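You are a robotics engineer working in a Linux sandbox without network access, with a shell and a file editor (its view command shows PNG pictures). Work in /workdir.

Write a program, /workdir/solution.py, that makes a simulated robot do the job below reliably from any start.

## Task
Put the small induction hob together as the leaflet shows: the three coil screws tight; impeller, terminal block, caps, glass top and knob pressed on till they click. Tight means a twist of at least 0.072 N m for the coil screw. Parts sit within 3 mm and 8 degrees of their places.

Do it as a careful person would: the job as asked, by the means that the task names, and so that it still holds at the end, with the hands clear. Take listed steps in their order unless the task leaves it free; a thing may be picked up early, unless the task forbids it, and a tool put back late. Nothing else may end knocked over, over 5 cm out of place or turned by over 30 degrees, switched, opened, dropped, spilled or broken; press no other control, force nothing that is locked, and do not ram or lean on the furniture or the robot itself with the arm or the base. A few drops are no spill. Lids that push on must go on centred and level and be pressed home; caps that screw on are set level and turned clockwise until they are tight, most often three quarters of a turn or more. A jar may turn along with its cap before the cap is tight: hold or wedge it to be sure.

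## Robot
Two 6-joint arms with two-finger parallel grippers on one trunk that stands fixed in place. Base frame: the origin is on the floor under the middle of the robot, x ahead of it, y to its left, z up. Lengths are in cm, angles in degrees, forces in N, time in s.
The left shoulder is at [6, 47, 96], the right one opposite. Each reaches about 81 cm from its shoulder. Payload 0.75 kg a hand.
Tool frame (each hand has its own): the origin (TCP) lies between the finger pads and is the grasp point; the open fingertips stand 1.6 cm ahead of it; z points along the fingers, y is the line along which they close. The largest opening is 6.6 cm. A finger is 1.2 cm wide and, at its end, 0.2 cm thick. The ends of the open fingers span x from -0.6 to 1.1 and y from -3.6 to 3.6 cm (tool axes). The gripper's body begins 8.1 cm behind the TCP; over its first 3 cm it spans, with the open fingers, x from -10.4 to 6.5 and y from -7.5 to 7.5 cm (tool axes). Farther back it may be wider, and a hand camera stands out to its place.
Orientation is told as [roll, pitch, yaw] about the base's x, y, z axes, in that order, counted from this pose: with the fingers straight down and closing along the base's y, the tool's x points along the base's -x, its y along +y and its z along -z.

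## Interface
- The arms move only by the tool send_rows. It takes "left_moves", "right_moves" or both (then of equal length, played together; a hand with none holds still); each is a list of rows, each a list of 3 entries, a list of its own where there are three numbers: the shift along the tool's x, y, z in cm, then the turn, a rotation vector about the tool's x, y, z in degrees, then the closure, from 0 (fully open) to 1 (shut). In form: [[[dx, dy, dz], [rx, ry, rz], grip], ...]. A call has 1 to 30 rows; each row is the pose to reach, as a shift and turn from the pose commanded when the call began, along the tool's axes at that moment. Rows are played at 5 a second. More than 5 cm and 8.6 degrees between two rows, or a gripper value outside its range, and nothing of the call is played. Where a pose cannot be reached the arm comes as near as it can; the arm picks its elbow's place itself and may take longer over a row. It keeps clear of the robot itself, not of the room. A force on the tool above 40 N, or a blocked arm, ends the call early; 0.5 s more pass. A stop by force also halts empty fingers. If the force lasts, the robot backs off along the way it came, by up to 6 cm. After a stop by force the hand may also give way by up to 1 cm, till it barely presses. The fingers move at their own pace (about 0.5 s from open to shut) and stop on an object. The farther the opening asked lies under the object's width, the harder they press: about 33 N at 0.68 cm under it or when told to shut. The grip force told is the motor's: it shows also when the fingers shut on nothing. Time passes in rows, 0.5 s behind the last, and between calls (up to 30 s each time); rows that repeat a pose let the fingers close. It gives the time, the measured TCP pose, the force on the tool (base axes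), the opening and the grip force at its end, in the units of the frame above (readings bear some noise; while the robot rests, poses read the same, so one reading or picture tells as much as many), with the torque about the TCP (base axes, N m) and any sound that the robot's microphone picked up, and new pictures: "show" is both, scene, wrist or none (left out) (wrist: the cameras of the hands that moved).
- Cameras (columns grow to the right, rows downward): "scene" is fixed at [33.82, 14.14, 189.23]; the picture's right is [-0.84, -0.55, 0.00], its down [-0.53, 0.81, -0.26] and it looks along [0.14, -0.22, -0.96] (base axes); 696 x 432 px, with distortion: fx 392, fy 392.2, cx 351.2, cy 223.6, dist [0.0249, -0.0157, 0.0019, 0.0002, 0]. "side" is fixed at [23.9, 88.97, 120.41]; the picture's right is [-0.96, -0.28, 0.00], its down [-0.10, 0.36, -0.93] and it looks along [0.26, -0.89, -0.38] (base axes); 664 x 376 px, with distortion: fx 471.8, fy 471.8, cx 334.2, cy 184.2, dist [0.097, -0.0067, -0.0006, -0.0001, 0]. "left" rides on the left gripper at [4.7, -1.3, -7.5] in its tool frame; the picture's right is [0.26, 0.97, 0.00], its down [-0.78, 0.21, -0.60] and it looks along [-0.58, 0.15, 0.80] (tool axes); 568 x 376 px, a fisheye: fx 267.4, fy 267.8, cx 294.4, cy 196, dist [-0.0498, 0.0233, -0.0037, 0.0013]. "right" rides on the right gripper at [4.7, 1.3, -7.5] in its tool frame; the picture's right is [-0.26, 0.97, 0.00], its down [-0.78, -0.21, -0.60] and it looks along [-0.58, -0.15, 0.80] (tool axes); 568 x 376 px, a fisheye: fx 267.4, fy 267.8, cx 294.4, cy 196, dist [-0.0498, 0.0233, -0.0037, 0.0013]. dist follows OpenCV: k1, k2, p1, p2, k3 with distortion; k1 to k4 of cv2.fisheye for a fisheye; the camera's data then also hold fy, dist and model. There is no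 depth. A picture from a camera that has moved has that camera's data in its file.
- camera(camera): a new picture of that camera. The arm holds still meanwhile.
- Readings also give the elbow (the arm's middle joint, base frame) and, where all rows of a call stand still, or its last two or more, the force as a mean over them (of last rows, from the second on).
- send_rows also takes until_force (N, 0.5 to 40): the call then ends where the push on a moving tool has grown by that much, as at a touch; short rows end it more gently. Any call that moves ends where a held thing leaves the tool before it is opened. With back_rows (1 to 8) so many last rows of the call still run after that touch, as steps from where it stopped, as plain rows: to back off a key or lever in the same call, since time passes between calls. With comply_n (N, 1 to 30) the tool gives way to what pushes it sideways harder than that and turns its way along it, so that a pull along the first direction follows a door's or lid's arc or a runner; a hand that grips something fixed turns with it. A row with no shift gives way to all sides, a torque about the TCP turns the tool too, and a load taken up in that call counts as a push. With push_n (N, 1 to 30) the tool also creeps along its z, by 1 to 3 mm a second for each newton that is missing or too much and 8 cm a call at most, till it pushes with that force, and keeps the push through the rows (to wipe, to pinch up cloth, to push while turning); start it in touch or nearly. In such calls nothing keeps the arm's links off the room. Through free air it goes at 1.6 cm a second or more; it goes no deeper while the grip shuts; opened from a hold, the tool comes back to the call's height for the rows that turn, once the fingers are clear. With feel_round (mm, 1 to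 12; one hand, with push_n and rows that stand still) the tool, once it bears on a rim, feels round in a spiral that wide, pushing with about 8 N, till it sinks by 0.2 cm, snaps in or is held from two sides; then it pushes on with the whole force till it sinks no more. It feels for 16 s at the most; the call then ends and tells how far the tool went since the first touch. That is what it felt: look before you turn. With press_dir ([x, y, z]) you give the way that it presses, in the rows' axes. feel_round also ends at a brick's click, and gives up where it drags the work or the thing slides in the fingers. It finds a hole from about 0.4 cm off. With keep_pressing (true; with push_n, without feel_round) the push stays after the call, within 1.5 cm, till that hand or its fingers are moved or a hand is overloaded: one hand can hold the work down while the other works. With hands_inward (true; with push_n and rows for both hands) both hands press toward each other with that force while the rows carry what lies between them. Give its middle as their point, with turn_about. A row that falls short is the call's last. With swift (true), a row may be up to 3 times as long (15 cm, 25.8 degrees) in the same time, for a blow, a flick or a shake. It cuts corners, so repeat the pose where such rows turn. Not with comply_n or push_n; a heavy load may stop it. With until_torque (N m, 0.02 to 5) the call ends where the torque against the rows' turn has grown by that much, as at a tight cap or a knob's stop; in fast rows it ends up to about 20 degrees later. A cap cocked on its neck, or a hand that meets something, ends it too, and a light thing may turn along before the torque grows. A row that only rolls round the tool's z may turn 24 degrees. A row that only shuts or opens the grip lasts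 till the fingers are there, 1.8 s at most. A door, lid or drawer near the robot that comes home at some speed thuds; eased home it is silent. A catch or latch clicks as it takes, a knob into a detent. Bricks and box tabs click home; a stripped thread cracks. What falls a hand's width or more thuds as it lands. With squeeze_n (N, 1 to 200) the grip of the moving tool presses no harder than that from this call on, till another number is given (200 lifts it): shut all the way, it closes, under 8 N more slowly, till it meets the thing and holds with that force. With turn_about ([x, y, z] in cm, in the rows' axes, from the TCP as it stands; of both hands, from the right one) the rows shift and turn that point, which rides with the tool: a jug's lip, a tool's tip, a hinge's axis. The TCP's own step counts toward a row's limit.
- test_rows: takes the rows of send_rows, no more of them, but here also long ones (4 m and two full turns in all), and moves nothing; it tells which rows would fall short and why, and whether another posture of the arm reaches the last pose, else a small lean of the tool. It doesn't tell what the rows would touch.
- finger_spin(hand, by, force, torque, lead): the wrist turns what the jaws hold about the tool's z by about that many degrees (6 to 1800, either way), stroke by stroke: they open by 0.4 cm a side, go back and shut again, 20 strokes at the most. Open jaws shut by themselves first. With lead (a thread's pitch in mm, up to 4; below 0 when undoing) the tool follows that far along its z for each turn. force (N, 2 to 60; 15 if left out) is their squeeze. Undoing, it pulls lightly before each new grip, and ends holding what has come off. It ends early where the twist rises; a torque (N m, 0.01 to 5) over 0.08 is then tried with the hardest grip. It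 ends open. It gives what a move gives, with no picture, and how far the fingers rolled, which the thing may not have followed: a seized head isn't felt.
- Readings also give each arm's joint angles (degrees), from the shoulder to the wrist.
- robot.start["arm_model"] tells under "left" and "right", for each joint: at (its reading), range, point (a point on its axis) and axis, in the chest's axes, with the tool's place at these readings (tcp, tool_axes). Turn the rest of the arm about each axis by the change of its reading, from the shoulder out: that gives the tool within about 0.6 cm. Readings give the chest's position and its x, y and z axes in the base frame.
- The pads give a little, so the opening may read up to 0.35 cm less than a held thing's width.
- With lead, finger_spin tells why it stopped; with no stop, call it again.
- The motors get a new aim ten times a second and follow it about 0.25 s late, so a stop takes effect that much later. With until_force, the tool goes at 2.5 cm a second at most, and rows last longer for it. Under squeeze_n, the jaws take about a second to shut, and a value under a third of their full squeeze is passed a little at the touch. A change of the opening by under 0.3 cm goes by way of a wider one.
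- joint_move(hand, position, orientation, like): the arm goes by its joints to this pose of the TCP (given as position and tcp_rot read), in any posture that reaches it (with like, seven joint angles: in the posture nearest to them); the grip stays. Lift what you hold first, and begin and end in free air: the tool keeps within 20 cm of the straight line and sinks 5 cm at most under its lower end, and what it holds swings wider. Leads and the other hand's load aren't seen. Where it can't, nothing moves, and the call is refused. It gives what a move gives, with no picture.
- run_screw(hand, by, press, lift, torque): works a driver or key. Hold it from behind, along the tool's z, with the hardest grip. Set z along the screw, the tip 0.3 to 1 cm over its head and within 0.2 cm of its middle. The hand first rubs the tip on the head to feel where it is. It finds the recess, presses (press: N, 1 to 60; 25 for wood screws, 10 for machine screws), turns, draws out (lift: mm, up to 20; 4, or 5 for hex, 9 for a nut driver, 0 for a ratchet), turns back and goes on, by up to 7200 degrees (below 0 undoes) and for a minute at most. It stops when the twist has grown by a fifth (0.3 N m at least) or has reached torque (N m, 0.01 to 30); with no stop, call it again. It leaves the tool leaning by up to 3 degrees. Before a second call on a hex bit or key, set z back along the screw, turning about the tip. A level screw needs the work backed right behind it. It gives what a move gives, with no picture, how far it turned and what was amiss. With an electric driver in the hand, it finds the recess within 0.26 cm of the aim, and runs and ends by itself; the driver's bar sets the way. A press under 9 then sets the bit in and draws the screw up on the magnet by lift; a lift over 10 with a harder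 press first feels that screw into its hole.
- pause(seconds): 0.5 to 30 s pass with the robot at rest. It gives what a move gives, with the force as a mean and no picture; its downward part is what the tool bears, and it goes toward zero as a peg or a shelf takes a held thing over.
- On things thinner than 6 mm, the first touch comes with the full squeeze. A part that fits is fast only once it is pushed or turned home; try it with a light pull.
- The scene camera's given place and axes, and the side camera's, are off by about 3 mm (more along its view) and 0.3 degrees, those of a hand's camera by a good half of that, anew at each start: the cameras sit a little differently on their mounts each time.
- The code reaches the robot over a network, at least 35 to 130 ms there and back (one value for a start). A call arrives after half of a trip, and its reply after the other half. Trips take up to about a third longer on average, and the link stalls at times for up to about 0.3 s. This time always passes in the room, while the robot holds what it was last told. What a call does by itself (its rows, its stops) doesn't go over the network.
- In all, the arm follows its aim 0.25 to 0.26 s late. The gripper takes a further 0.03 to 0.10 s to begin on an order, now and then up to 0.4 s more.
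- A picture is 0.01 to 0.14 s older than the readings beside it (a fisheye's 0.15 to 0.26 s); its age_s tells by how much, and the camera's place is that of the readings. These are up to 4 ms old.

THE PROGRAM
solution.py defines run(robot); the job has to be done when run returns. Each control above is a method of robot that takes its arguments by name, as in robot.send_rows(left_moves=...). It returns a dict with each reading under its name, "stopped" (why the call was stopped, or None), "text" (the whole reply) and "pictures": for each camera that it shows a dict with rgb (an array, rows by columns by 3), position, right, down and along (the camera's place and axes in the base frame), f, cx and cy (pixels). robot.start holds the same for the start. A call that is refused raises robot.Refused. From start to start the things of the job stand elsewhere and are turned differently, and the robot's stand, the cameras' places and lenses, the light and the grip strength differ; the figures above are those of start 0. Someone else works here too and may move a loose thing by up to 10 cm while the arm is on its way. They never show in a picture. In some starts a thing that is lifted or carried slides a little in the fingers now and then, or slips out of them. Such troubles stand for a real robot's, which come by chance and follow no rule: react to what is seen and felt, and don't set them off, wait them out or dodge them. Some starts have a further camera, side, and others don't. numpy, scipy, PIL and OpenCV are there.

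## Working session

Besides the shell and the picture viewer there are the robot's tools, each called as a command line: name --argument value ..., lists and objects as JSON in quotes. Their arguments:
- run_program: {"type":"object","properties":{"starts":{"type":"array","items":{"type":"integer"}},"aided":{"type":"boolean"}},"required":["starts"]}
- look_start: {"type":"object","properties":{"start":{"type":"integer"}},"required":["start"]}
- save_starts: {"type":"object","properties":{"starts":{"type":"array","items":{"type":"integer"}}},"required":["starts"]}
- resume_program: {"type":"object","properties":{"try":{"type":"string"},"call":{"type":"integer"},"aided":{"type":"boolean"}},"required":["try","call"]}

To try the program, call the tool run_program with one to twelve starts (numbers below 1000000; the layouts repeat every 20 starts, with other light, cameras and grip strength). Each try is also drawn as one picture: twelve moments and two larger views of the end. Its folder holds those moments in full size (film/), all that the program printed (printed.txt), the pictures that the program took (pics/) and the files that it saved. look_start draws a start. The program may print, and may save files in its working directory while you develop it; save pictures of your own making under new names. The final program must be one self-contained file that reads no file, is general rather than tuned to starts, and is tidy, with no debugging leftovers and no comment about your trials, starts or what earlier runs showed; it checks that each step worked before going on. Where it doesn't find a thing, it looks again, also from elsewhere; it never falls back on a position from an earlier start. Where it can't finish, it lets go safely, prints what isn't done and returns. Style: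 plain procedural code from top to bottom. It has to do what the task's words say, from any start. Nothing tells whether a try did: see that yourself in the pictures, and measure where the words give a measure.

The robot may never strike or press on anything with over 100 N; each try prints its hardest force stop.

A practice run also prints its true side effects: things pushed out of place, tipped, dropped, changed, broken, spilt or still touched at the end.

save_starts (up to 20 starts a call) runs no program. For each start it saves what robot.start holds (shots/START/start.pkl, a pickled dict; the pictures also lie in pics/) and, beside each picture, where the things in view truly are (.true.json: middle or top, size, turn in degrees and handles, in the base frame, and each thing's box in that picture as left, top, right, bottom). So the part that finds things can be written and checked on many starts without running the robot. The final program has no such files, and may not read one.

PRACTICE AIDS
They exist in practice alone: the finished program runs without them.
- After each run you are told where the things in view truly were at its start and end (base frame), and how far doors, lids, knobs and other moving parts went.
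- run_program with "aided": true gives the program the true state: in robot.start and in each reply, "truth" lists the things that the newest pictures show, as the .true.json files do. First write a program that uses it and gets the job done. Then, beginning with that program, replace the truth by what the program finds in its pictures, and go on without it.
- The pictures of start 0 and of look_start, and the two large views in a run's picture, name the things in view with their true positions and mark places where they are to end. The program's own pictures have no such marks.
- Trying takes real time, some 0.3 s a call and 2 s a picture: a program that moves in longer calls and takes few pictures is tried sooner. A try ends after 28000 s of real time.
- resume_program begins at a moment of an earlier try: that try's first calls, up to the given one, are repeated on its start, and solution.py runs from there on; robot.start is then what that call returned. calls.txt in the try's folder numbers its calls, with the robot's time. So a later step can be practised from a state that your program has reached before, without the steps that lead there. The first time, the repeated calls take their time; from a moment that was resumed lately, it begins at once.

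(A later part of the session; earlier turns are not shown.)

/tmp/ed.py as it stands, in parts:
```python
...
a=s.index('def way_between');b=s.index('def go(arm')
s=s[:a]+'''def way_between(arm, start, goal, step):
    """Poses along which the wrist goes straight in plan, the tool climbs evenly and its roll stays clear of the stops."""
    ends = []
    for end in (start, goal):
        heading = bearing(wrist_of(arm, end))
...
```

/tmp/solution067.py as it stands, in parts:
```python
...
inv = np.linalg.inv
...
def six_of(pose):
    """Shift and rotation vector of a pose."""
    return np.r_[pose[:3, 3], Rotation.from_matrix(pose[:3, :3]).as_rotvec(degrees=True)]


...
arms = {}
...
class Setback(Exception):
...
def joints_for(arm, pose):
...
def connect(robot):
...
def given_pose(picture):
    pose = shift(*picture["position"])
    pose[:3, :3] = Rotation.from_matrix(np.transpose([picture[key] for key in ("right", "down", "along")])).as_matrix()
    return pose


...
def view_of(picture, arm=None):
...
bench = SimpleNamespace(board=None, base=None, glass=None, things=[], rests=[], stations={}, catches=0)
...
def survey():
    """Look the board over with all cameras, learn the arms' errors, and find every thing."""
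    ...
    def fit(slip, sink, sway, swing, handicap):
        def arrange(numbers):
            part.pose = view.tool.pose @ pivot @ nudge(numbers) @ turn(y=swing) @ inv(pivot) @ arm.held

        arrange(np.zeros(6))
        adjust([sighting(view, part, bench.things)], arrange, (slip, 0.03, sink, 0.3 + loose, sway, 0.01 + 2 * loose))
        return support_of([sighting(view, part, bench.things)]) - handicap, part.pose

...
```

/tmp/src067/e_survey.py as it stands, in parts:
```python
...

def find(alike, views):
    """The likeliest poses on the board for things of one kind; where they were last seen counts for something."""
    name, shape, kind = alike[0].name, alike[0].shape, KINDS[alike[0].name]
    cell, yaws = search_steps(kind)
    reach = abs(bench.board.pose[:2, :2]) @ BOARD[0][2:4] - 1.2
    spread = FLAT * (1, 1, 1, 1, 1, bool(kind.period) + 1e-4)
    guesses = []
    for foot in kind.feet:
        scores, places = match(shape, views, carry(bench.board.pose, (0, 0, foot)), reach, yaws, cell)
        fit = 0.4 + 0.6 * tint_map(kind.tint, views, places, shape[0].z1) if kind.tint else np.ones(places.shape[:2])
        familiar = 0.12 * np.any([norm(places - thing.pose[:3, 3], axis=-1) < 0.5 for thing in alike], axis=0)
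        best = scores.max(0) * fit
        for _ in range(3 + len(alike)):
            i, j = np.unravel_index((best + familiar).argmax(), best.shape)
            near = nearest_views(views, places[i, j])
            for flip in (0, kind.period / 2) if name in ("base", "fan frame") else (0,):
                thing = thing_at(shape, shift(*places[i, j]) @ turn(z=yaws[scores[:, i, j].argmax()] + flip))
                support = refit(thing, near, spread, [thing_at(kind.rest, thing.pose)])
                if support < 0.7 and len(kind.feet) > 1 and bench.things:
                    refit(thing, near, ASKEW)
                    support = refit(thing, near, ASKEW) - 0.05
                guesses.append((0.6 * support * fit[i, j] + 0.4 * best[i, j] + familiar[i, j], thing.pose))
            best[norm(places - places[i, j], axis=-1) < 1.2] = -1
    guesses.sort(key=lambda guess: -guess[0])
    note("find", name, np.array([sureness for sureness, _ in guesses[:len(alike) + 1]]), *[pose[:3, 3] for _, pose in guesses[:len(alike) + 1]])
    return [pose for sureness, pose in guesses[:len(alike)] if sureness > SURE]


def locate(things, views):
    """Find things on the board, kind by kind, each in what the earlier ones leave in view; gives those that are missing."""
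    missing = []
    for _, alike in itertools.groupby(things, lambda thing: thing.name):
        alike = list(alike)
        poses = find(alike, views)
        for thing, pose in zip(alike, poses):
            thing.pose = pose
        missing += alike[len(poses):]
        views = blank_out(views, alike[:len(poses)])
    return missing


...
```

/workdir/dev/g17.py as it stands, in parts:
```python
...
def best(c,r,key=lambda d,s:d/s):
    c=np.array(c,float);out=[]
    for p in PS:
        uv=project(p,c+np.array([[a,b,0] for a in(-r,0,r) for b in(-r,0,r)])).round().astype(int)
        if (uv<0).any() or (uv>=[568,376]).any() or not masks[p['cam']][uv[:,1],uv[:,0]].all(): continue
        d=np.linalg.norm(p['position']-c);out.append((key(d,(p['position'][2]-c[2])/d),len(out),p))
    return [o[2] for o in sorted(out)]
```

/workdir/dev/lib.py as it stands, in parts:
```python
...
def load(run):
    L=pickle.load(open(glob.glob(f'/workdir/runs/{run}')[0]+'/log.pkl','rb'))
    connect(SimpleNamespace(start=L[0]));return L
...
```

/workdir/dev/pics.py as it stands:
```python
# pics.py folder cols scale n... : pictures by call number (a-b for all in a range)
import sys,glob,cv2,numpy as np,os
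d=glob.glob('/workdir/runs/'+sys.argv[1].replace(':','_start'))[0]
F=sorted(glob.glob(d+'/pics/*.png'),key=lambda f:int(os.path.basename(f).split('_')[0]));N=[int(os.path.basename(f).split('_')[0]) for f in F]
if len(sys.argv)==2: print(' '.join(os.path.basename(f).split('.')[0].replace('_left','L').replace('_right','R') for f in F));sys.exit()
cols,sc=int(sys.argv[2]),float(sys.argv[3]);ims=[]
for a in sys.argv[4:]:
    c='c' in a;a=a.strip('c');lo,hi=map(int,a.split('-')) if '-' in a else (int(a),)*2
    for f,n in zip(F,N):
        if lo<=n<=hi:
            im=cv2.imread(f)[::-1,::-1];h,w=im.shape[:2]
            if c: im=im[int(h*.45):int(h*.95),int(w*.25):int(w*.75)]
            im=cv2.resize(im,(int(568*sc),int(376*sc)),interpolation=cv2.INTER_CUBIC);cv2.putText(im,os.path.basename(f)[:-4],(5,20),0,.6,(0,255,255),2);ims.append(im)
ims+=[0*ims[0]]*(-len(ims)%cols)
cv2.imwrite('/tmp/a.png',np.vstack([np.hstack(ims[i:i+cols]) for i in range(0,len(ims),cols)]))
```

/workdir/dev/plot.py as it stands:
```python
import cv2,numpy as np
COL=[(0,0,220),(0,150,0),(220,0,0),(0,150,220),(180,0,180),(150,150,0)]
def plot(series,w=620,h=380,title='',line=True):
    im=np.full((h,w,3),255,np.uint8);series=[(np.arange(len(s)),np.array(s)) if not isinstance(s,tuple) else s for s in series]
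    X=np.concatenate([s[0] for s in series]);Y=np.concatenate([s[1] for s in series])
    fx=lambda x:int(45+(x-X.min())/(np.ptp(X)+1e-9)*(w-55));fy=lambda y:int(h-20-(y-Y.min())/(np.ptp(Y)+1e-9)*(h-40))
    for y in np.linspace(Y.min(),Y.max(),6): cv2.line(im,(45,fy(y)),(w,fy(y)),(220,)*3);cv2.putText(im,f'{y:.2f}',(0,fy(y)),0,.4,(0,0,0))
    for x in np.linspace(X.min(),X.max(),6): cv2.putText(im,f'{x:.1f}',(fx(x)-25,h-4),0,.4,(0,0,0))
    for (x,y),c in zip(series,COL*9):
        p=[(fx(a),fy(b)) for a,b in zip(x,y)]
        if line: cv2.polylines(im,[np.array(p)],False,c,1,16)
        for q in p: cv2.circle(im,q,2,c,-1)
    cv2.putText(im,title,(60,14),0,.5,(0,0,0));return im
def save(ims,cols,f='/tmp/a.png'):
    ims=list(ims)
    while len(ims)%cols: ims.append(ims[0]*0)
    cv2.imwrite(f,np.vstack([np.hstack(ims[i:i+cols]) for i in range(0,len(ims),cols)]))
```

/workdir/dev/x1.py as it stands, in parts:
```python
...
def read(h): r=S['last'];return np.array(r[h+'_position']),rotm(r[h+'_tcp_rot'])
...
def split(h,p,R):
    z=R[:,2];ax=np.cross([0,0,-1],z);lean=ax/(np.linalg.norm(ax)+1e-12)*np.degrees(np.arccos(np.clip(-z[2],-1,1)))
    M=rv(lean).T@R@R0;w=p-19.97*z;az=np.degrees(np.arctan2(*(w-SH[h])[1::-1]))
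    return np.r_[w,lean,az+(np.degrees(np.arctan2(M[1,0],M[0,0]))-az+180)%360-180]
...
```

View /tmp/a.png

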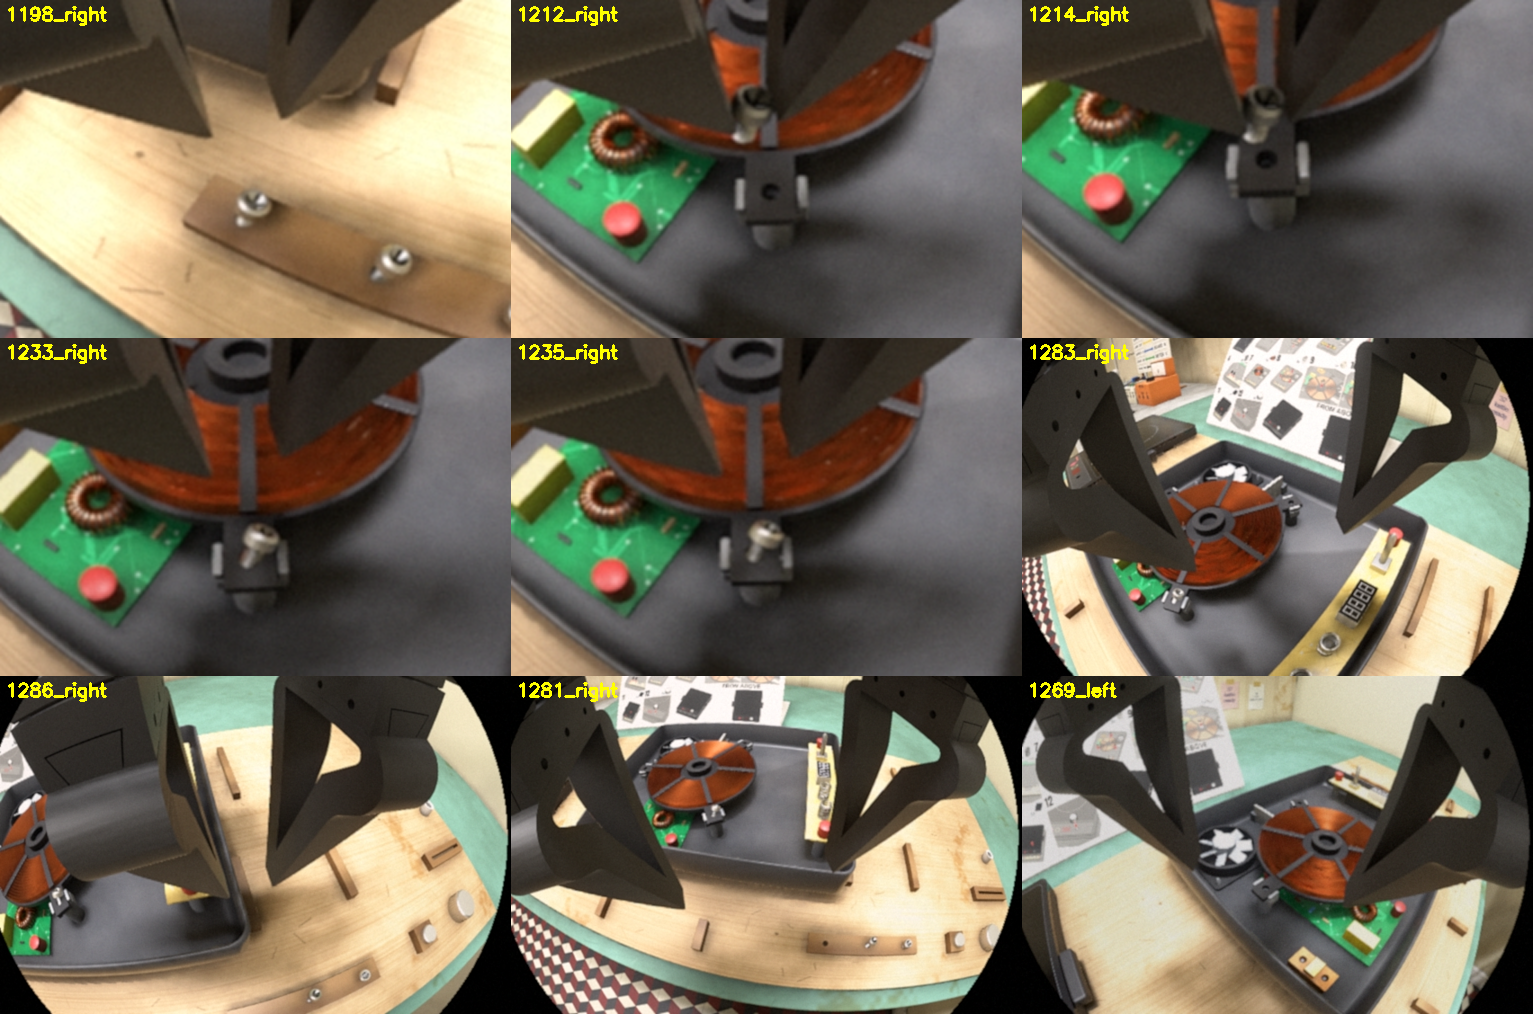

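```bash
cd /workdir && cat runs/0[5-6]*/printed.txt | grep "^Could not" | sed 's/stopped in row [0-9]* ([a-z]* hand)://' | cut -c1-130 | sort | uniq -c | sort -rn | head -60; echo; grep -l "left the tool" runs/*/printed.txt runs/*/notes.txt | xargs -n1 dirname | sort -u | while read d; do echo "$d: $(cat $d/printed.txt | grep 'left the tool' | cut -c1-50 | tr '\n' '|')"; done; ls runs | cut -d_ -f1 | uniq -c | tail -25 | tr '\n' ' '
```

```text
     27 Could not tighten a screw: the screwdriver has shifted in the hand.
     15 Could not drop: min() iterable argument is empty.
     15 Could not drop: .
     10 Could not fit the terminal block: no hold on the base.
      6 Could not tighten a screw: the fingers landed on the base.
      6 Could not fit the spring: the fingers missed the spring.
      6 Could not fit the screw: the screw is nowhere to be seen.
      5 Could not fit the screw: there is no way to get the screw to its seat.
      5 Could not fit the key strip: no hold on the base.
      5 Could not fit the coil:  the held thing left the tool; the commanded pose is now the measured one.
      4 Could not tighten a screw: there is no way to get the screwdriver to its place.
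      4 Could not tighten a screw:  the force on the tool passed its limit at 40 N (the readings are from after the stop); the commanded p
      4 Could not lay the screwdriver aside: there is no way to get the screwdriver to its place.
      4 Could not fit the spring: the spring is not where it was.
      4 Could not fit the screw: the fingers landed on the base.
      4 Could not fit the fan frame: the fingers landed on the fan frame.
      4 Could not fit the coil: the coil is nowhere to be seen.
      3 Could not tighten a screw: a screw does not get tight.
      3 Could not fit the heat sensor:  the force on the tool passed its limit at 40 N (the readings are from after the stop); the command
      3 Could not fit the coil: test drop.
      3 Could not fit the cap: the cap is not where it was.
      2 Could not tighten a screw:  the held thing left the tool; the commanded pose is now the measured one.
      2 Could not slide the glass top aside: the glass top is not where it was.
      2 Could not set the glass top on: the glass top does not come up.
      2 Could not set the glass top on:  the force on the tool passed its limit at 40 N (the readings are from after the stop); the comman
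      2 Could not fit the terminal block: the terminal block is not where it was.
      2 Could not fit the terminal block: the fingers landed on the base.
      2 Could not fit the sensor holder: the sensor holder has slid in the fingers.
      2 Could not fit the heat sensor: the fingers missed the heat sensor.
      2 Could not fit the fan frame: the fan frame is not where it was.
      2 Could not fit the cap: the cap has slid in the fingers.
      2 Could not fit the air baffle: the air baffle does not go in.
      1 Could not tighten a screw: the screwdriver does not come straight.
      1 Could not tighten a screw: test drop.
      1 Could not tighten a screw:  the force on the tool passed its limit at 42 N (the readings are from after the stop); the commanded p
      1 Could not slide the glass top aside: the fingers landed on the glass top.
      1 Could not set the glass top on: test drop.
      1 Could not set the glass top on:  the held thing left the tool; the commanded pose is now the measured one.
      1 Could not put the screwdriver back: test drop.
      1 Could not put the screwdriver back:  the held thing left the tool; the commanded pose is now the measured one.
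      1 Could not lay the screwdriver aside: test drop.
      1 Could not fit the terminal block: there is no way to get the terminal block to its seat.
      1 Could not fit the spring: the screw is nowhere to be seen.
      1 Could not fit the sensor holder: the sensor holder is not where it was.
      1 Could not fit the screw: the screw is not where it was.
      1 Could not fit the screw: the screw is not seen in the hand.
      1 Could not fit the screw: the fingers missed the screw.
      1 Could not fit the power module: test drop.
      1 Could not fit the power module:  the held thing left the tool; the commanded pose is now the measured one.
      1 Could not fit the knob: the knob is not where it was.
      1 Could not fit the key strip: the fingers landed on the key strip.
      1 Could not fit the key strip: the fingers landed on the base.
      1 Could not fit the key strip: test drop.
      1 Could not fit the impeller: the impeller is not where it was.
      1 Could not fit the heat sensor:  the held thing left the tool; the commanded pose is now the measured one.
      1 Could not fit the fan frame: test drop.
      1 Could not fit the coil: the fingers landed on the coil.

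runs/019_start18:   [44] stopped in row 8 (left hand): the held thin|SETBACK stopped in row 8 (left hand): the held thi|<run_path>.Setback: stopped in row 8 (left hand): |
runs/032_start18:   [28] stopped in row 11 (right hand): the held th|  [30] stopped in row 3 (right hand): the held thi|
runs/039_start6:   [92] stopped in row 7 (right hand): the held thi|SETBACK stopped in row 7 (right hand): the held th|<run_path>.Setback: stopped in row 7 (right hand):|
runs/048_start22: Could not tighten a screw: stopped in row 5 (left |
runs/048_start23: Could not tighten a screw: stopped in row 1 (left |
runs/049_start15: 18 SETBACK stopped in row 6 (left hand): the held |19 SETBACK stopped in row 7 (left hand): the held |20 SETBACK stopped in row 7 (left hand): the held |
runs/057_start32: Could not fit the coil: stopped in row 7 (right ha|
runs/059_start37: Could not fit the heat sensor: stopped in row 2 (r|
runs/059_start41: Could not set the glass top on: stopped in row 10 |
runs/059_start44: Could not tighten a screw: stopped in row 7 (left |
runs/059_start46: Could not fit the coil: stopped in row 9 (right ha|
runs/066_start49: Could not fit the power module: stopped in row 1 (|Could not fit the coil: stopped in row 8 (left han|Could not fit the coil: stopped in row 7 (right ha|
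runs/066_start52: Could not fit the coil: stopped in row 10 (right h|
runs/067_start63: Could not put the screwdriver back: stopped in row|
runs/067_start70: Could not tighten a screw: stopped in row 7 (left |
      4 043       1 044       1 045       1 046       2 047      10 048       1 049       1 050       1 051       1 052       1 053       1 054       1 055       1 056      10 057       3 058      10 059       1 060       1 061       1 062       1 063       1 064      12 065      12 066      12 067 
```

```bash
cd /workdir; cat src/j_glass.py | sed -n 1,163p
```

```text
screw: M4 pitch .07, 5.6-5.7 turns from first contact (tip z 3.5) to seat (3.1); head d.8 h.35. Fingers turn it down OK (own 300deg strokes); slip torque ~0.1?? caps pop ("heard: pop") when shaft is knocked. base collision: square corners 14.5x12, top 5.0.
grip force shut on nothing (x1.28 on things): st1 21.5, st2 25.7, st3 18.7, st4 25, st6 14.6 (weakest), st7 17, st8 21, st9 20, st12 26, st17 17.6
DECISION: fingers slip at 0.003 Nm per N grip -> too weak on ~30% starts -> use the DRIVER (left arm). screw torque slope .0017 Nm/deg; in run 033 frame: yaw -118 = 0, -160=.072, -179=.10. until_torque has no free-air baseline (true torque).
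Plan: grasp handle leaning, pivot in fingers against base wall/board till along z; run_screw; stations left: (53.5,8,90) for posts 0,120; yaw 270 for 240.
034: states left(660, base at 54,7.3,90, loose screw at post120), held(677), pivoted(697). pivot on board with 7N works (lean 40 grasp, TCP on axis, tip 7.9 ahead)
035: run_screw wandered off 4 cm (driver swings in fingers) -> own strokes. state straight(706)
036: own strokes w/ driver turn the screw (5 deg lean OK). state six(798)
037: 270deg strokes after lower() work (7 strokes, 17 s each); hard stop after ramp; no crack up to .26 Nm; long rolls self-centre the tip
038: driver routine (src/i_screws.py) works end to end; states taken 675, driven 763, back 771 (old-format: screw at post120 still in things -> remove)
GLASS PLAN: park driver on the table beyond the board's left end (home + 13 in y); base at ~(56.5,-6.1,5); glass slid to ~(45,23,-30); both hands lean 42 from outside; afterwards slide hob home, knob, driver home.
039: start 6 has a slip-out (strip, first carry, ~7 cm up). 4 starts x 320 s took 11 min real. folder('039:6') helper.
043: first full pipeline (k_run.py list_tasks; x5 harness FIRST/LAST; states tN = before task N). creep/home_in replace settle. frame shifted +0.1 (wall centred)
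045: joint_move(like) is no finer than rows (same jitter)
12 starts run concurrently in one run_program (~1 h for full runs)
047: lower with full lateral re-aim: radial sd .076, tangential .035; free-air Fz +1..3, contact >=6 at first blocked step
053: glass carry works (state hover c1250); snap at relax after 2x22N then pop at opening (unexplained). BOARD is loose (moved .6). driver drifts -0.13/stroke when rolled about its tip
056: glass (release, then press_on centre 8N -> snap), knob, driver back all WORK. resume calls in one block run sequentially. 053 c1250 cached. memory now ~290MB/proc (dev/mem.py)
# ----------------------------------------------------------------------------
# The glass top, which takes both hands
# ----------------------------------------------------------------------------

GLASS_SEAT = shift(z=4.2)
KNOB_HOLE = (STRIP_X, SHAFT_Y, 2.55)

# Both hands lean in from outside, for only so do they reach the far handle.
CARRYING = {hand: hand_at((HANDLE_X, side * 12.7, 1.15), -side * 90, 40) for hand, side in (("left", 1), ("right", -1))}


def carrying_strain(poses):
    return sum(strain(arms[hand], poses @ hold) for hand, hold in CARRYING.items())


def closing_station():
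    """Where the base stands best for both hands to set the glass on it, with room for the glass beside it."""
    others = [thing for thing in lying_about() if thing is not bench.glass]
    stations = on_board(bench.board.pose) @ pose_grid(np.arange(-5, 6, 0.5), np.arange(-10, 3, 0.5), range(-10, 11, 2))
    astray = np.maximum(norm((stations - bench.home)[:, :2, 3], axis=1) - 3.5, 0)
    costs = carrying_strain(stations @ GLASS_SEAT) + 0.6 * stations[:, 1, 3] + np.minimum(2 * astray, 2)
    costs[~stands_firm(stations) | (room_for(BASE_PLAN, stations, others) < 0.6)] = np.inf
    if costs.min() == np.inf:
        raise Setback("there is no room to close the hob")
    return stations[costs.argmin()]


def lifting_costs(places, margin):
    """How awkward it is to take the glass up from each of these places, with a margin to the base."""
    base = thing_at([block(0, 0, 14.5 + margin, 12 + margin, 0, 5.1), drum(*KNOB_HOLE[:2], 0.5 + margin, 0, 8)], bench.base.pose)
    others = [base, *[thing for thing in lying_about() if thing is not bench.glass]]
    costs = carrying_strain(places)
    costs[(inside_board(places[:, :3, 3]) < 6 + margin) | (room_for(GLASS[:3], places, others) < 0.4)] = np.inf
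    for hold in CARRYING.values():
        left = np.flatnonzero(costs < np.inf)
        costs[left[clearance(places[left] @ hold, 6.3, others) < 0]] = np.inf
    return costs


def bring_glass_near():
    """Slide the glass to where both hands reach it beside the base."""
    places = on_board(bench.base.pose) @ pose_grid(range(-16, 0), range(26, 36), range(-50, 1, 3))
    costs = lifting_costs(places, 1.0)
    if costs.min() == np.inf:
        raise Setback("there is no room to take the glass up")
    note("glass place", six_of(places[costs.argmin()]), costs.min())
    move_glass(places[costs.argmin()], lambda pose: lifting_costs(pose[None], 0.1)[0] < costs.min() + 2)


def let_glass_down(holds, seat, heights):
    """Lower the carried glass through heights over its seat, steering the hole for the knob, till something bears it;
    gives where the hole is then, beside its place."""
    correction = np.zeros(3)
    for height in heights:
        follow({hand: [shift(*correction) @ shift(z=height) @ seat @ hold] for hand, hold in holds.items()})
        error = carry(felt_pose(holds) - seat, KNOB_HOLE)
        note("down", round(height, 2), error, *[arm.force for arm in arms.values()])
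        if error[2] > height + 0.35 and max(arm.force[2] for arm in arms.values()) > 3:
            break
        if height > 0.7 and norm(error[:2]) > (0.07 if height > 1.5 else 0.12):
            correction[:2] = np.clip(correction - 0.45 * error, -0.5, 0.5)[:2]
    return error


def see_over_base(holds):
    """The holds, corrected by how both cameras see the carried glass over the base."""
    base, glass, felt = bench.base, bench.glass, felt_pose(holds)
    views = [look(arm) for arm in arms.values()]
    cameras = [view.pose for view in views]

    def arrange(numbers):
        glass.pose = felt @ nudge(numbers[:6])
        for view, camera, error in zip(views, cameras, numbers[6:].reshape(2, 6)):
            view.pose = camera @ nudge(error)

    arrange(np.zeros(18))
    sightings = [sighting(view, thing, (base, glass)) for view in views for thing in (base, glass)]
    numbers = adjust(sightings, arrange, [0.2] * 3 + [0.6] * 3 + [0.12, 0.12, 0.12, 0.3, 0.3, 0.3] * 2)
    note("over base", *[round(support_of([entry]), 2) for entry in sightings], numbers)
    mark()
    if support_of(sightings) < 0.35:
        raise Setback("the glass top is not seen over the base")
    return {hand: inv(glass.pose) @ arm.pose for hand, arm in arms.items()}


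def glass_height(holds):
    """How far the lower of the hands has the glass above the board."""
    return min(tip_of(arms[hand].pose)[2] - tip_of(hold)[2] for hand, hold in holds.items()) - level()


def carry_glass(holds, goal):
    """Take the glass up, slowly so that both hands keep level, and across to over a pose, clear of the hob."""
    for arm in arms.values():
        arm.aim, arm.load = arm.q, np.array([0, 0, 3.0])
    path = track([felt_pose(holds), goal])
    stages = np.linspace(glass_height(holds), 10, int(abs(10 - glass_height(holds))) + 2)
    for last, height in zip(stages, stages[1:]):
        follow({hand: [shift(z=z) @ path[0] @ hold for z in np.linspace(last, height, 5)[1:]] for hand, hold in holds.items()})
        note("lift", height, *[miss(arm, aimed(arm)) for arm in arms.values()], *[arm.force for arm in arms.values()])
        if glass_height(holds) < height - 1.3:
            raise Setback("the glass top does not come up")
    follow({hand: shift(z=10) @ path @ hold for hand, hold in holds.items()})


def set_glass_down(holds, source):
    """Take the glass back to where it came from or, if one hand has lost it, let the other's end down where it is."""
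    holds = {hand: hold for hand, hold in holds.items() if arms[hand].gap > 4}
    if len(holds) == 2 and not is_near(felt_pose(holds), source, 2):
        carry_glass(holds, source)
    if holds:
        bench.glass.pose = on_board(felt_pose(holds))
        let_glass_down(holds, bench.glass.pose, np.arange(glass_height(holds), -0.8, -0.25))


def set_glass_on(holds):
    """Lower the carried glass onto the base, trying next to each spot where it does not go on."""
    seat, tried = on_board(bench.base.pose) @ GLASS_SEAT, []
    while len(tried) < 8 and link.catches >= bench.catches:
        for height in (4.5, 3.6):
            go_through({hand: [shift(z=height) @ seat @ hold] for hand, hold in holds.items()}, 0.5)
            holds = see_over_base(holds)
            for arm in arms.values():
                learn_lead(arm)
        spot = 1.5 * likeliest(tried)
        error = let_glass_down(holds, shift(*spot) @ seat, np.arange(3.3, -0.8, -0.25))
        if error[2] < 0.45 and link.catches >= bench.catches:
            return
        tried.append((spot + error[:2]) / 1.5)
        go_through({hand: [shift(z=2.5) @ arm.pose] for hand, arm in arms.items()}, 0.4)
    raise Setback("the glass top does not go on")


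def fit_glass():
    base, glass, hands = bench.base, bench.glass, list(arms.values())
    mend_catches()
    move_base(closing_station())
    bring_glass_near()
    for arm in hands:
        arm.grip = closure(6.3)
    travel({hand: shift(z=4) @ base.pose @ GLASS_SEAT @ hold for hand, hold in CARRYING.items()})
    confirm(base, [look(arm) for arm in hands])
    mark()
    keep("before")
    holds = take_hold(glass, CARRYING, 6.3, 4.95)
    source = on_board(glass.pose)
    try:
        carry_glass(holds, base.pose)
        set_glass_on(holds)
    except Setback:
        set_glass_down(holds, source)
        raise
    let_go(hands, 6.3)
    build_in(glass, GLASS_SEAT[:3, 3], "click")


def press_glass_home():
    for x, y in (0, 0), (0, 9), (0, -9), (-8, 0):
        if link.catches < bench.catches:
            press_on(carry(GLASS_SEAT, (x, y, GLASS[0].z1)))
    if link.catches < bench.catches:
        raise Setback("the glass top does not click")
```

```bash
cd /workdir && grep -B8 "landed on the fan" runs/066_start54/notes.txt | cut -c1-170 | head -20; cat runs/067_start65/pics/008_left.json | head -c 700; echo; cat > dev/t_65.py <<'E'
exec(open('/workdir/dev/lib.py').read())
import json,os
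def note(*a): print(*a)
D='/workdir/runs/067_start65/pics/'
L=load('016_start1')
def pic(f):
    j=json.load(open(f[:-4]+'.json'));j['rgb']=cv2.imread(f)[...,::-1];return j
def views_of(lo,hi):
    out=[]
    for f in sorted(glob.glob(D+'*.png'),key=lambda f:int(os.path.basename(f).split('_')[0])):
        n,c=os.path.basename(f)[:-4].split('_')
        if lo<=int(n)<=hi and c in arms:
            p=pic(f);a=arms[c];a.q=joints_for(a,given_pose(p)@inv(a.mount));a.gap=6.59;out.append(view_of(p,a))
    return out
E
ls shots | tr '\n' ' '
```

```text
351 c197 v38 slide [ 60. 3.05 -95.48] [ 59.89 2.71 -95.68] [-0.06 -0.31 0.03 -0.16 -0.3 -0.06] [-4.42 0.94 3.25 -0.96] 0.0
352 c198 v38 slide [ 59.28 2.29 -89.4 ] [ 59.24 2.26 -89.99] [ 0.1 0.06 0.05 -0.19 0.08 -0.06] [-3.99 -0.98 2.01 -1.32] 0.0
353 c199 v38 slide [ 57.89 0.62 -90.8 ] [ 58.04 0.91 -89.99] [-0.06 0.14 0.08 0.35 0.17 -0.07] [-0.02 -3.43 -6.17 -3.03] 0.0
354 c200 v38 slide [ 56.63 -0.81 -90.47] [ 56.84 -0.44 -89.99] [ 0.09 0.26 0.08 0.33 0.31 -0.08] [-0.83 -3.18 -5.33 -2.67] 0.0
356 c201 v38 slide [ 55.67 -2.13 -91.37] [ 55.64 -1.79 -89.99] [-0.38 0.09 0.09 0.31 0.11 -0.09] [-0.67 -2.9 -5.14 -2.35] 0.0
360 c206 v38 ---- fan frame right 25 7.16
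371 c209 v39 refit fan frame 0.82 [ 0.13 0.02 0.01 0. -0. 0.08]
378 c217 v39 at grasp [ 0.32 -0.01 0.48] [-11.2 0.2 1.7]
378 c217 v39 SETBACK the fingers landed on the fan frame 
{"position": [38.09, 35.26, 102.71], "right": [-0.332, 0.9424, 0.0404], "down": [0.8447, 0.278, 0.4574], "along": [0.4198, 0.186, -0.8884], "f": 267.4, "cx": 294.4, "cy": 196.0, "fy": 267.8, "dist": [-0.0498, 0.0233, -0.0037, 0.0013], "model": "fisheye", "age_s": 0.219}
0 1 10 11 12 13 14 15 16 17 18 19 2 3 4 5 6 7 8 9 
```

save_starts --starts '[65]'

```text
shots/65: start.pkl, pics/000_scene.true.json, pics/000_right.true.json, pics/000_left.true.json, pics/000_side.true.json
```

```bash
cd /workdir && python - <<'E'
s=open('dev/t_65.py').read()
s=s.replace("L=load('016_start1')","connect(SimpleNamespace(start=pickle.load(open('/workdir/shots/65/start.pkl','rb'))))")
open('dev/t_65.py','w').write(s)
E
cat > /tmp/t1.py <<'E'
exec(open('/workdir/dev/t_65.py').read())
V=views_of(8,70);it=iter([V[:12],V[12:]])
go_through=lambda *a:None
look=lambda: view_of(pic(D+'006_scene.png'))
look_from=lambda arm,poses: next(it)
aimed=lambda arm:arm.pose
survey()
pickle.dump((arms,vars(bench)),open('/tmp/s65.pkl','wb'))
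for t in bench.things: print(t.name,six_of(t.pose))
E
time python /tmp/t1.py; python dev/pics.py 067:65 3 0.9 661 687 689 691 693 695 697 817 1046
```

```text
find glass top [0.73 0.62] [58.66 27.72 75.6 ] [58.69 27.7  75.59]
find base [0.68 0.57] [58.6  -1.3  75.64] [58.6  -1.32 75.64]
find coil [0.71 0.55] [ 64.12 -25.34  76.62] [ 64.11 -25.34  76.63]
find glass top [0.93 0.73] [58.82 27.71 75.14] [58.82 27.71 75.14]
find base [0.82 0.59] [58.65 -1.26 75.12] [58.65 -1.27 75.12]
find coil [0.83 0.56] [ 64.21 -25.3   76.13] [ 64.2  -25.3   76.14]
find power module [0.69 0.55] [ 49.69 -23.31  76.14] [ 49.69 -23.31  76.14]
find key strip [0.76 0.68] [39.66 -1.29 76.14] [39.66 -1.28 76.14]
find fan frame [0.76 0.76] [ 69.64 -41.28  75.12] [ 69.64 -41.28  75.12]
find screwdriver [0.59 0.36] [39.82 38.37 75.14] [41.69 -2.06 75.14]
find knob [0.81 0.34] [ 40.71 -38.76  75.13] [ 40.82 -32.5   75.14]
find impeller [0.75 0.46] [ 60.19 -41.28  75.14] [ 41.19 -32.36  75.14]
find terminal block [0.56 0.47] [ 46.68 -33.81  75.14] [ 46.68 -33.8   75.14]
find air baffle [0.88 0.78] [ 46.68 -41.3   75.14] [ 46.68 -40.94  75.14]
find sensor holder [0.81 0.54] [ 52.69 -43.28  75.14] [ 40.71 -32.29  75.13]
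find heat sensor [0.8  0.34] [ 40.7  -32.31  75.24] [ 52.52 -38.75  75.24]
find cap [0.8  0.8  0.77 0.76 0.23] [39.64 28.38 75.14] [39.65 23.99 75.14] [39.65 15.21 75.14] [39.64 19.61 75.14] [ 46.97 -44.42  75.14]
find spring [0.62 0.55 0.39] [ 52.73 -38.85  75.14] [ 52.73 -34.32  75.14] [ 40.76 -17.25  75.14]
find screw [0.62 0.61 0.59 0.21] [ 40.66 -17.28  75.14] [ 40.68 -25.35  75.14] [ 40.66 -21.32  75.14] [ 53.27 -34.34  75.14]
glass top [58.81 27.71 75.15 -0.   -0.    0.03]
base [58.66 -1.27 75.13 -0.    0.    0.1 ]
coil [ 64.2  -25.29  76.14  -0.     0.     0.07]
power module [ 49.7  -23.3   76.14   0.     0.     0.01]
key strip [39.67 -1.28 76.15  0.    0.    0.08]
fan frame [ 69.64 -41.28  75.13  -0.    -0.    -0.1 ]
screwdriver [39.81 38.38 75.15  0.    0.   -0.74]
knob [ 40.72 -38.75  75.14  -0.    -0.     0.1 ]
impeller [ 60.19 -41.27  75.14  -0.     0.     0.1 ]
terminal block [ 46.69 -33.8   75.15  -0.    -0.     0.16]
air baffle [ 46.68 -41.32  75.15  -0.     0.     0.11]
sensor holder [ 52.7  -43.27  75.14  -0.    -0.     0.1 ]
heat sensor [ 40.71 -32.29  75.24  -0.    -0.     0.1 ]
cap [39.63 28.39 75.15  0.    0.    0.1 ]
cap [39.64 24.01 75.15  0.   -0.    0.1 ]
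cap [39.65 15.21 75.15  0.    0.    0.1 ]
cap [39.64 19.61 75.15 -0.   -0.    0.1 ]
spring [ 52.73 -38.84  75.14   0.    -0.     0.1 ]
spring [ 52.71 -34.3   75.14   0.    -0.     0.1 ]
screw [ 40.69 -17.33  75.15   0.    -0.     0.1 ]
screw [ 40.69 -25.36  75.15   0.     0.     0.1 ]
screw [ 40.68 -21.34  75.15  -0.    -0.     0.1 ]
real	1m21.230s
user	1m30.013s
sys	0m3.116s
```

View /tmp/a.png

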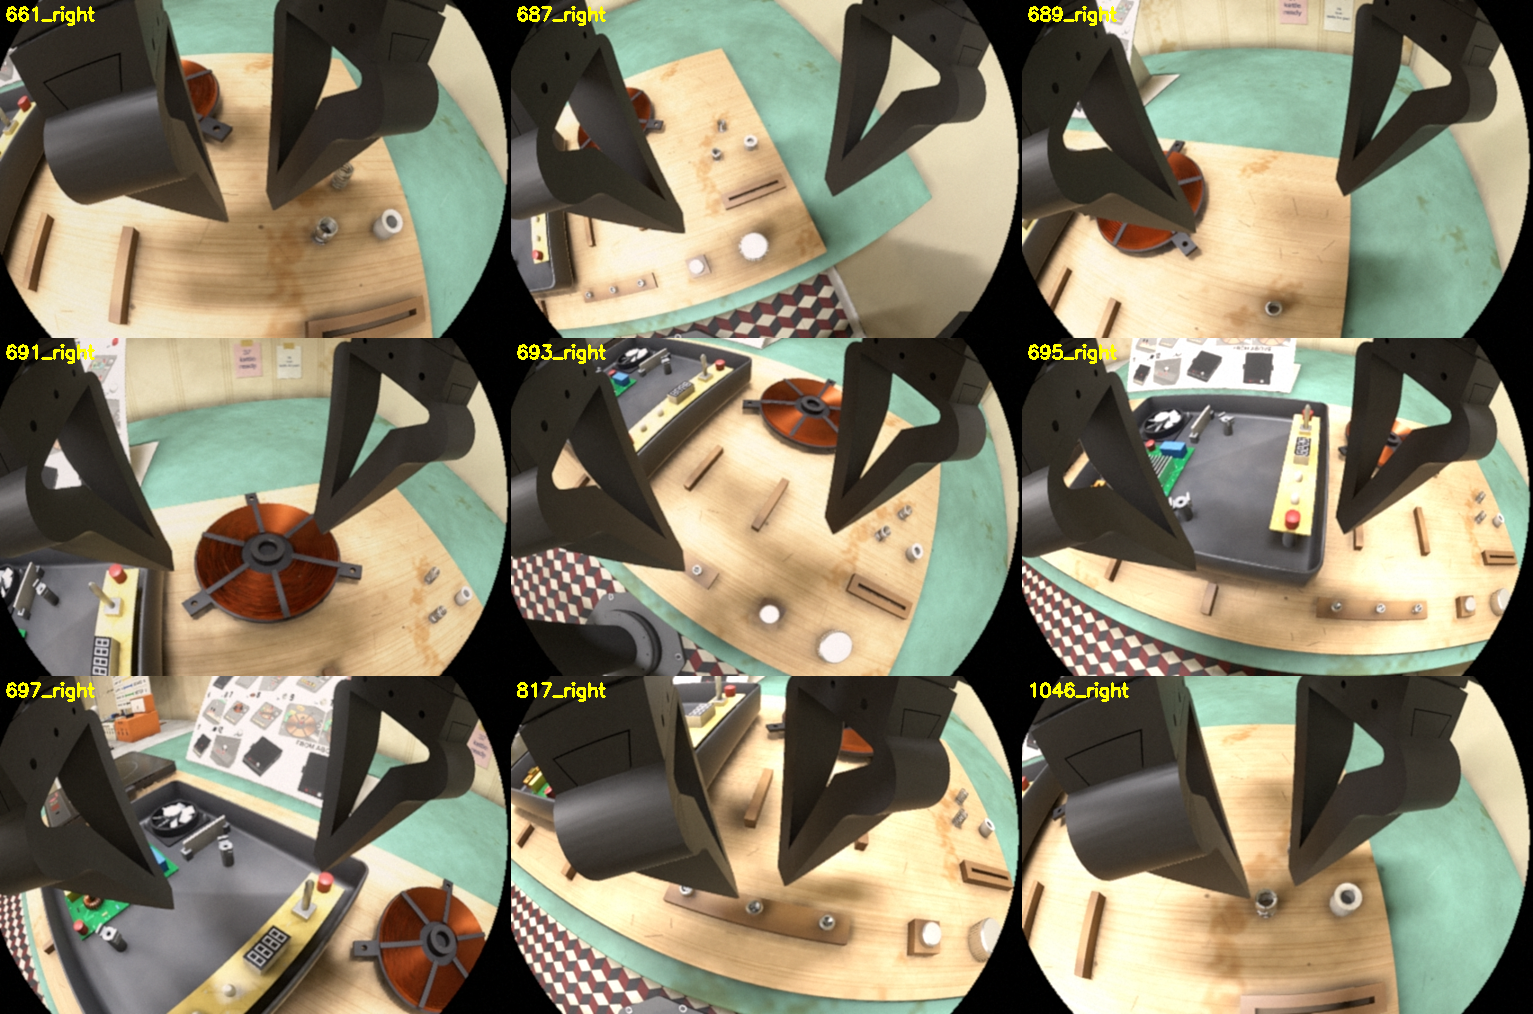

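```bash
cd /workdir && cat > /tmp/t2.py <<'E'
exec(open('/workdir/dev/t_65.py').read())
def reset():
    a,b=pickle.load(open('/tmp/s65.pkl','rb'));arms.update(a);vars(bench).update(b)
    bench.things=[t for t in bench.things if t.name in('knob','sensor holder','heat sensor','spring','screw')]
import inspect
src=open('/workdir/src/e_survey.py').read()
i=src.index('def find(');j=src.index('def locate(')
exec(src[i:j].replace("                guesses.append(","                name in('spring','screw') and print('    ',name,thing.pose[:2,3],np.array([support,fit[i,j],best[i,j],familiar[i,j]]))\n                guesses.append("))
for lo,hi in (673,697),(673,724),(673,751),(838,861):
    reset();print(lo,hi);locate(bench.things,views_of(lo,hi))
E
time python /tmp/t2.py
```

```text
673 697
find knob [0.88 0.44] [ 40.67 -38.79  75.14] [ 64.92 -25.48  75.15]
find sensor holder [0.69 0.56] [ 52.69 -43.29  75.14] [48.02 40.18 75.15]
find heat sensor [0.84 0.67] [ 40.71 -32.32  75.24] [47.99 40.27 75.25]
     spring [47.97 39.9 ] [0.4  0.96 0.57 0.  ]
     spring [47.69  3.69] [0.31 1.   0.5  0.  ]
     spring [39.65 37.4 ] [0.32 1.   0.47 0.  ]
     spring [47.68  1.29] [0.27 1.   0.43 0.  ]
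     spring [48.   32.18] [0.28 0.84 0.42 0.  ]
find spring [0.46 0.39 0.38] [47.97 39.9  75.15] [47.69  3.69 75.14] [39.65 37.4  75.15]
     screw [ 40.64 -25.25] [0.74 0.83 0.4  0.12]
     screw [ 40.65 -21.34] [0.65 0.83 0.39 0.12]
     screw [70.24 36.19] [0.37 0.84 0.35 0.  ]
     screw [39.24 41.68] [0.42 0.94 0.33 0.  ]
     screw [ 40.68 -17.36] [0.67 0.62 0.19 0.12]
     screw [69.7  33.77] [0.35 0.8  0.31 0.  ]
find screw [0.65 0.6  0.45 0.37] [ 40.64 -25.25  75.15] [ 40.65 -21.34  75.15] [ 40.68 -17.36  75.15] [39.24 41.68 75.15]
673 724
find knob [0.83 0.49] [ 40.67 -38.79  75.14] [ 64.08 -25.27  75.14]
find sensor holder [0.76 0.44] [ 52.71 -43.27  75.14] [ 40.69 -32.31  75.14]
find heat sensor [0.78 0.48] [ 40.71 -32.33  75.24] [47.95 39.89 75.25]
     spring [47.89 39.82] [0.39 0.89 0.49 0.  ]
     spring [ 52.74 -38.84] [0.7  0.55 0.32 0.12]
     spring [47.69  1.3 ] [0.29 1.   0.41 0.  ]
     spring [47.96 31.97] [0.22 0.87 0.37 0.  ]
     spring [ 72.27 -25.25] [0.39 0.89 0.33 0.  ]
find spring [0.48 0.4  0.34] [ 52.74 -38.84  75.14] [47.89 39.82 75.15] [ 72.27 -25.25  75.14]
     screw [ 40.65 -21.29] [0.7  0.9  0.45 0.12]
     screw [ 40.66 -25.27] [0.75 0.83 0.38 0.12]
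     screw [ 40.7  -17.34] [0.73 0.79 0.33 0.12]
     screw [39.74 37.2 ] [0.38 0.9  0.31 0.  ]
     screw [60.74 -2.67] [0.35 0.98 0.23 0.  ]
     screw [39.22 41.07] [0.26 0.94 0.22 0.  ]
find screw [0.68 0.64 0.6  0.33] [ 40.65 -21.29  75.15] [ 40.66 -25.27  75.15] [ 40.7  -17.34  75.15] [39.74 37.2  75.15]
673 751
find knob [0.87 0.5 ] [ 40.67 -38.8   75.14] [ 64.08 -25.26  75.14]
find sensor holder [0.77 0.5 ] [ 52.71 -43.27  75.14] [ 40.7  -32.32  75.14]
find heat sensor [0.87 0.51] [ 40.71 -32.33  75.25] [47.91 39.99 75.25]
     spring [ 52.72 -38.85] [0.75 0.65 0.39 0.12]
     spring [47.92 39.94] [0.41 0.94 0.47 0.  ]
     spring [47.69  1.3 ] [0.26 1.   0.41 0.  ]
     spring [47.92 32.14] [0.28 0.69 0.35 0.  ]
     spring [40.53 37.6 ] [0.33 1.   0.32 0.  ]
find spring [0.57 0.42 0.32] [ 52.72 -38.85  75.14] [47.92 39.94 75.15] [40.53 37.6  75.15]
     screw [ 40.63 -21.32] [0.68 0.87 0.44 0.12]
     screw [ 40.67 -25.3 ] [0.77 0.84 0.37 0.12]
     screw [ 40.66 -17.34] [0.74 0.8  0.31 0.12]
     screw [65.53 11.82] [0.33 1.   0.22 0.  ]
     screw [39.74 37.21] [0.33 0.96 0.21 0.  ]
     screw [60.73 -2.68] [0.35 0.99 0.21 0.  ]
find screw [0.65 0.65 0.6  0.29] [ 40.67 -25.3   75.15] [ 40.63 -21.32  75.15] [ 40.66 -17.34  75.15] [60.73 -2.68 75.15]
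838 861
find knob [0.94 0.47] [ 40.63 -38.77  75.14] [ 64.08 -25.23  75.14]
find sensor holder [0.7  0.57] [ 52.68 -43.26  75.14] [48.02 40.18 75.15]
find heat sensor [0.91 0.66] [ 40.7  -32.28  75.24] [47.94 40.25 75.25]
     spring [47.92 39.9 ] [0.38 0.9  0.57 0.  ]
     spring [47.66  1.31] [0.29 1.   0.46 0.  ]
     spring [47.2   3.51] [0.34 0.93 0.44 0.  ]
     spring [39.58 37.39] [0.28 1.   0.42 0.  ]
     spring [52.63  7.39] [0.25 1.   0.36 0.  ]
find spring [0.43 0.37 0.36] [47.92 39.9  75.15] [47.2   3.51 75.15] [47.66  1.31 75.15]
     screw [ 40.67 -25.27] [0.7  0.88 0.44 0.12]
     screw [47.18  3.31] [0.49 0.91 0.36 0.  ]
     screw [ 40.95 -21.53] [0.55 0.69 0.22 0.12]
     screw [70.33 36.84] [0.32 0.8  0.33 0.  ]
     screw [69.46 33.18] [0.36 0.81 0.32 0.  ]
     screw [ 40.62 -17.24] [0.71 0.4  0.19 0.12]
find screw [0.66 0.43 0.42 0.37] [ 40.67 -25.27  75.15] [ 40.95 -21.53  75.15] [47.18  3.31 75.15] [ 40.62 -17.24  75.15]
real	0m36.301s
user	0m29.464s
sys	0m3.702s
```

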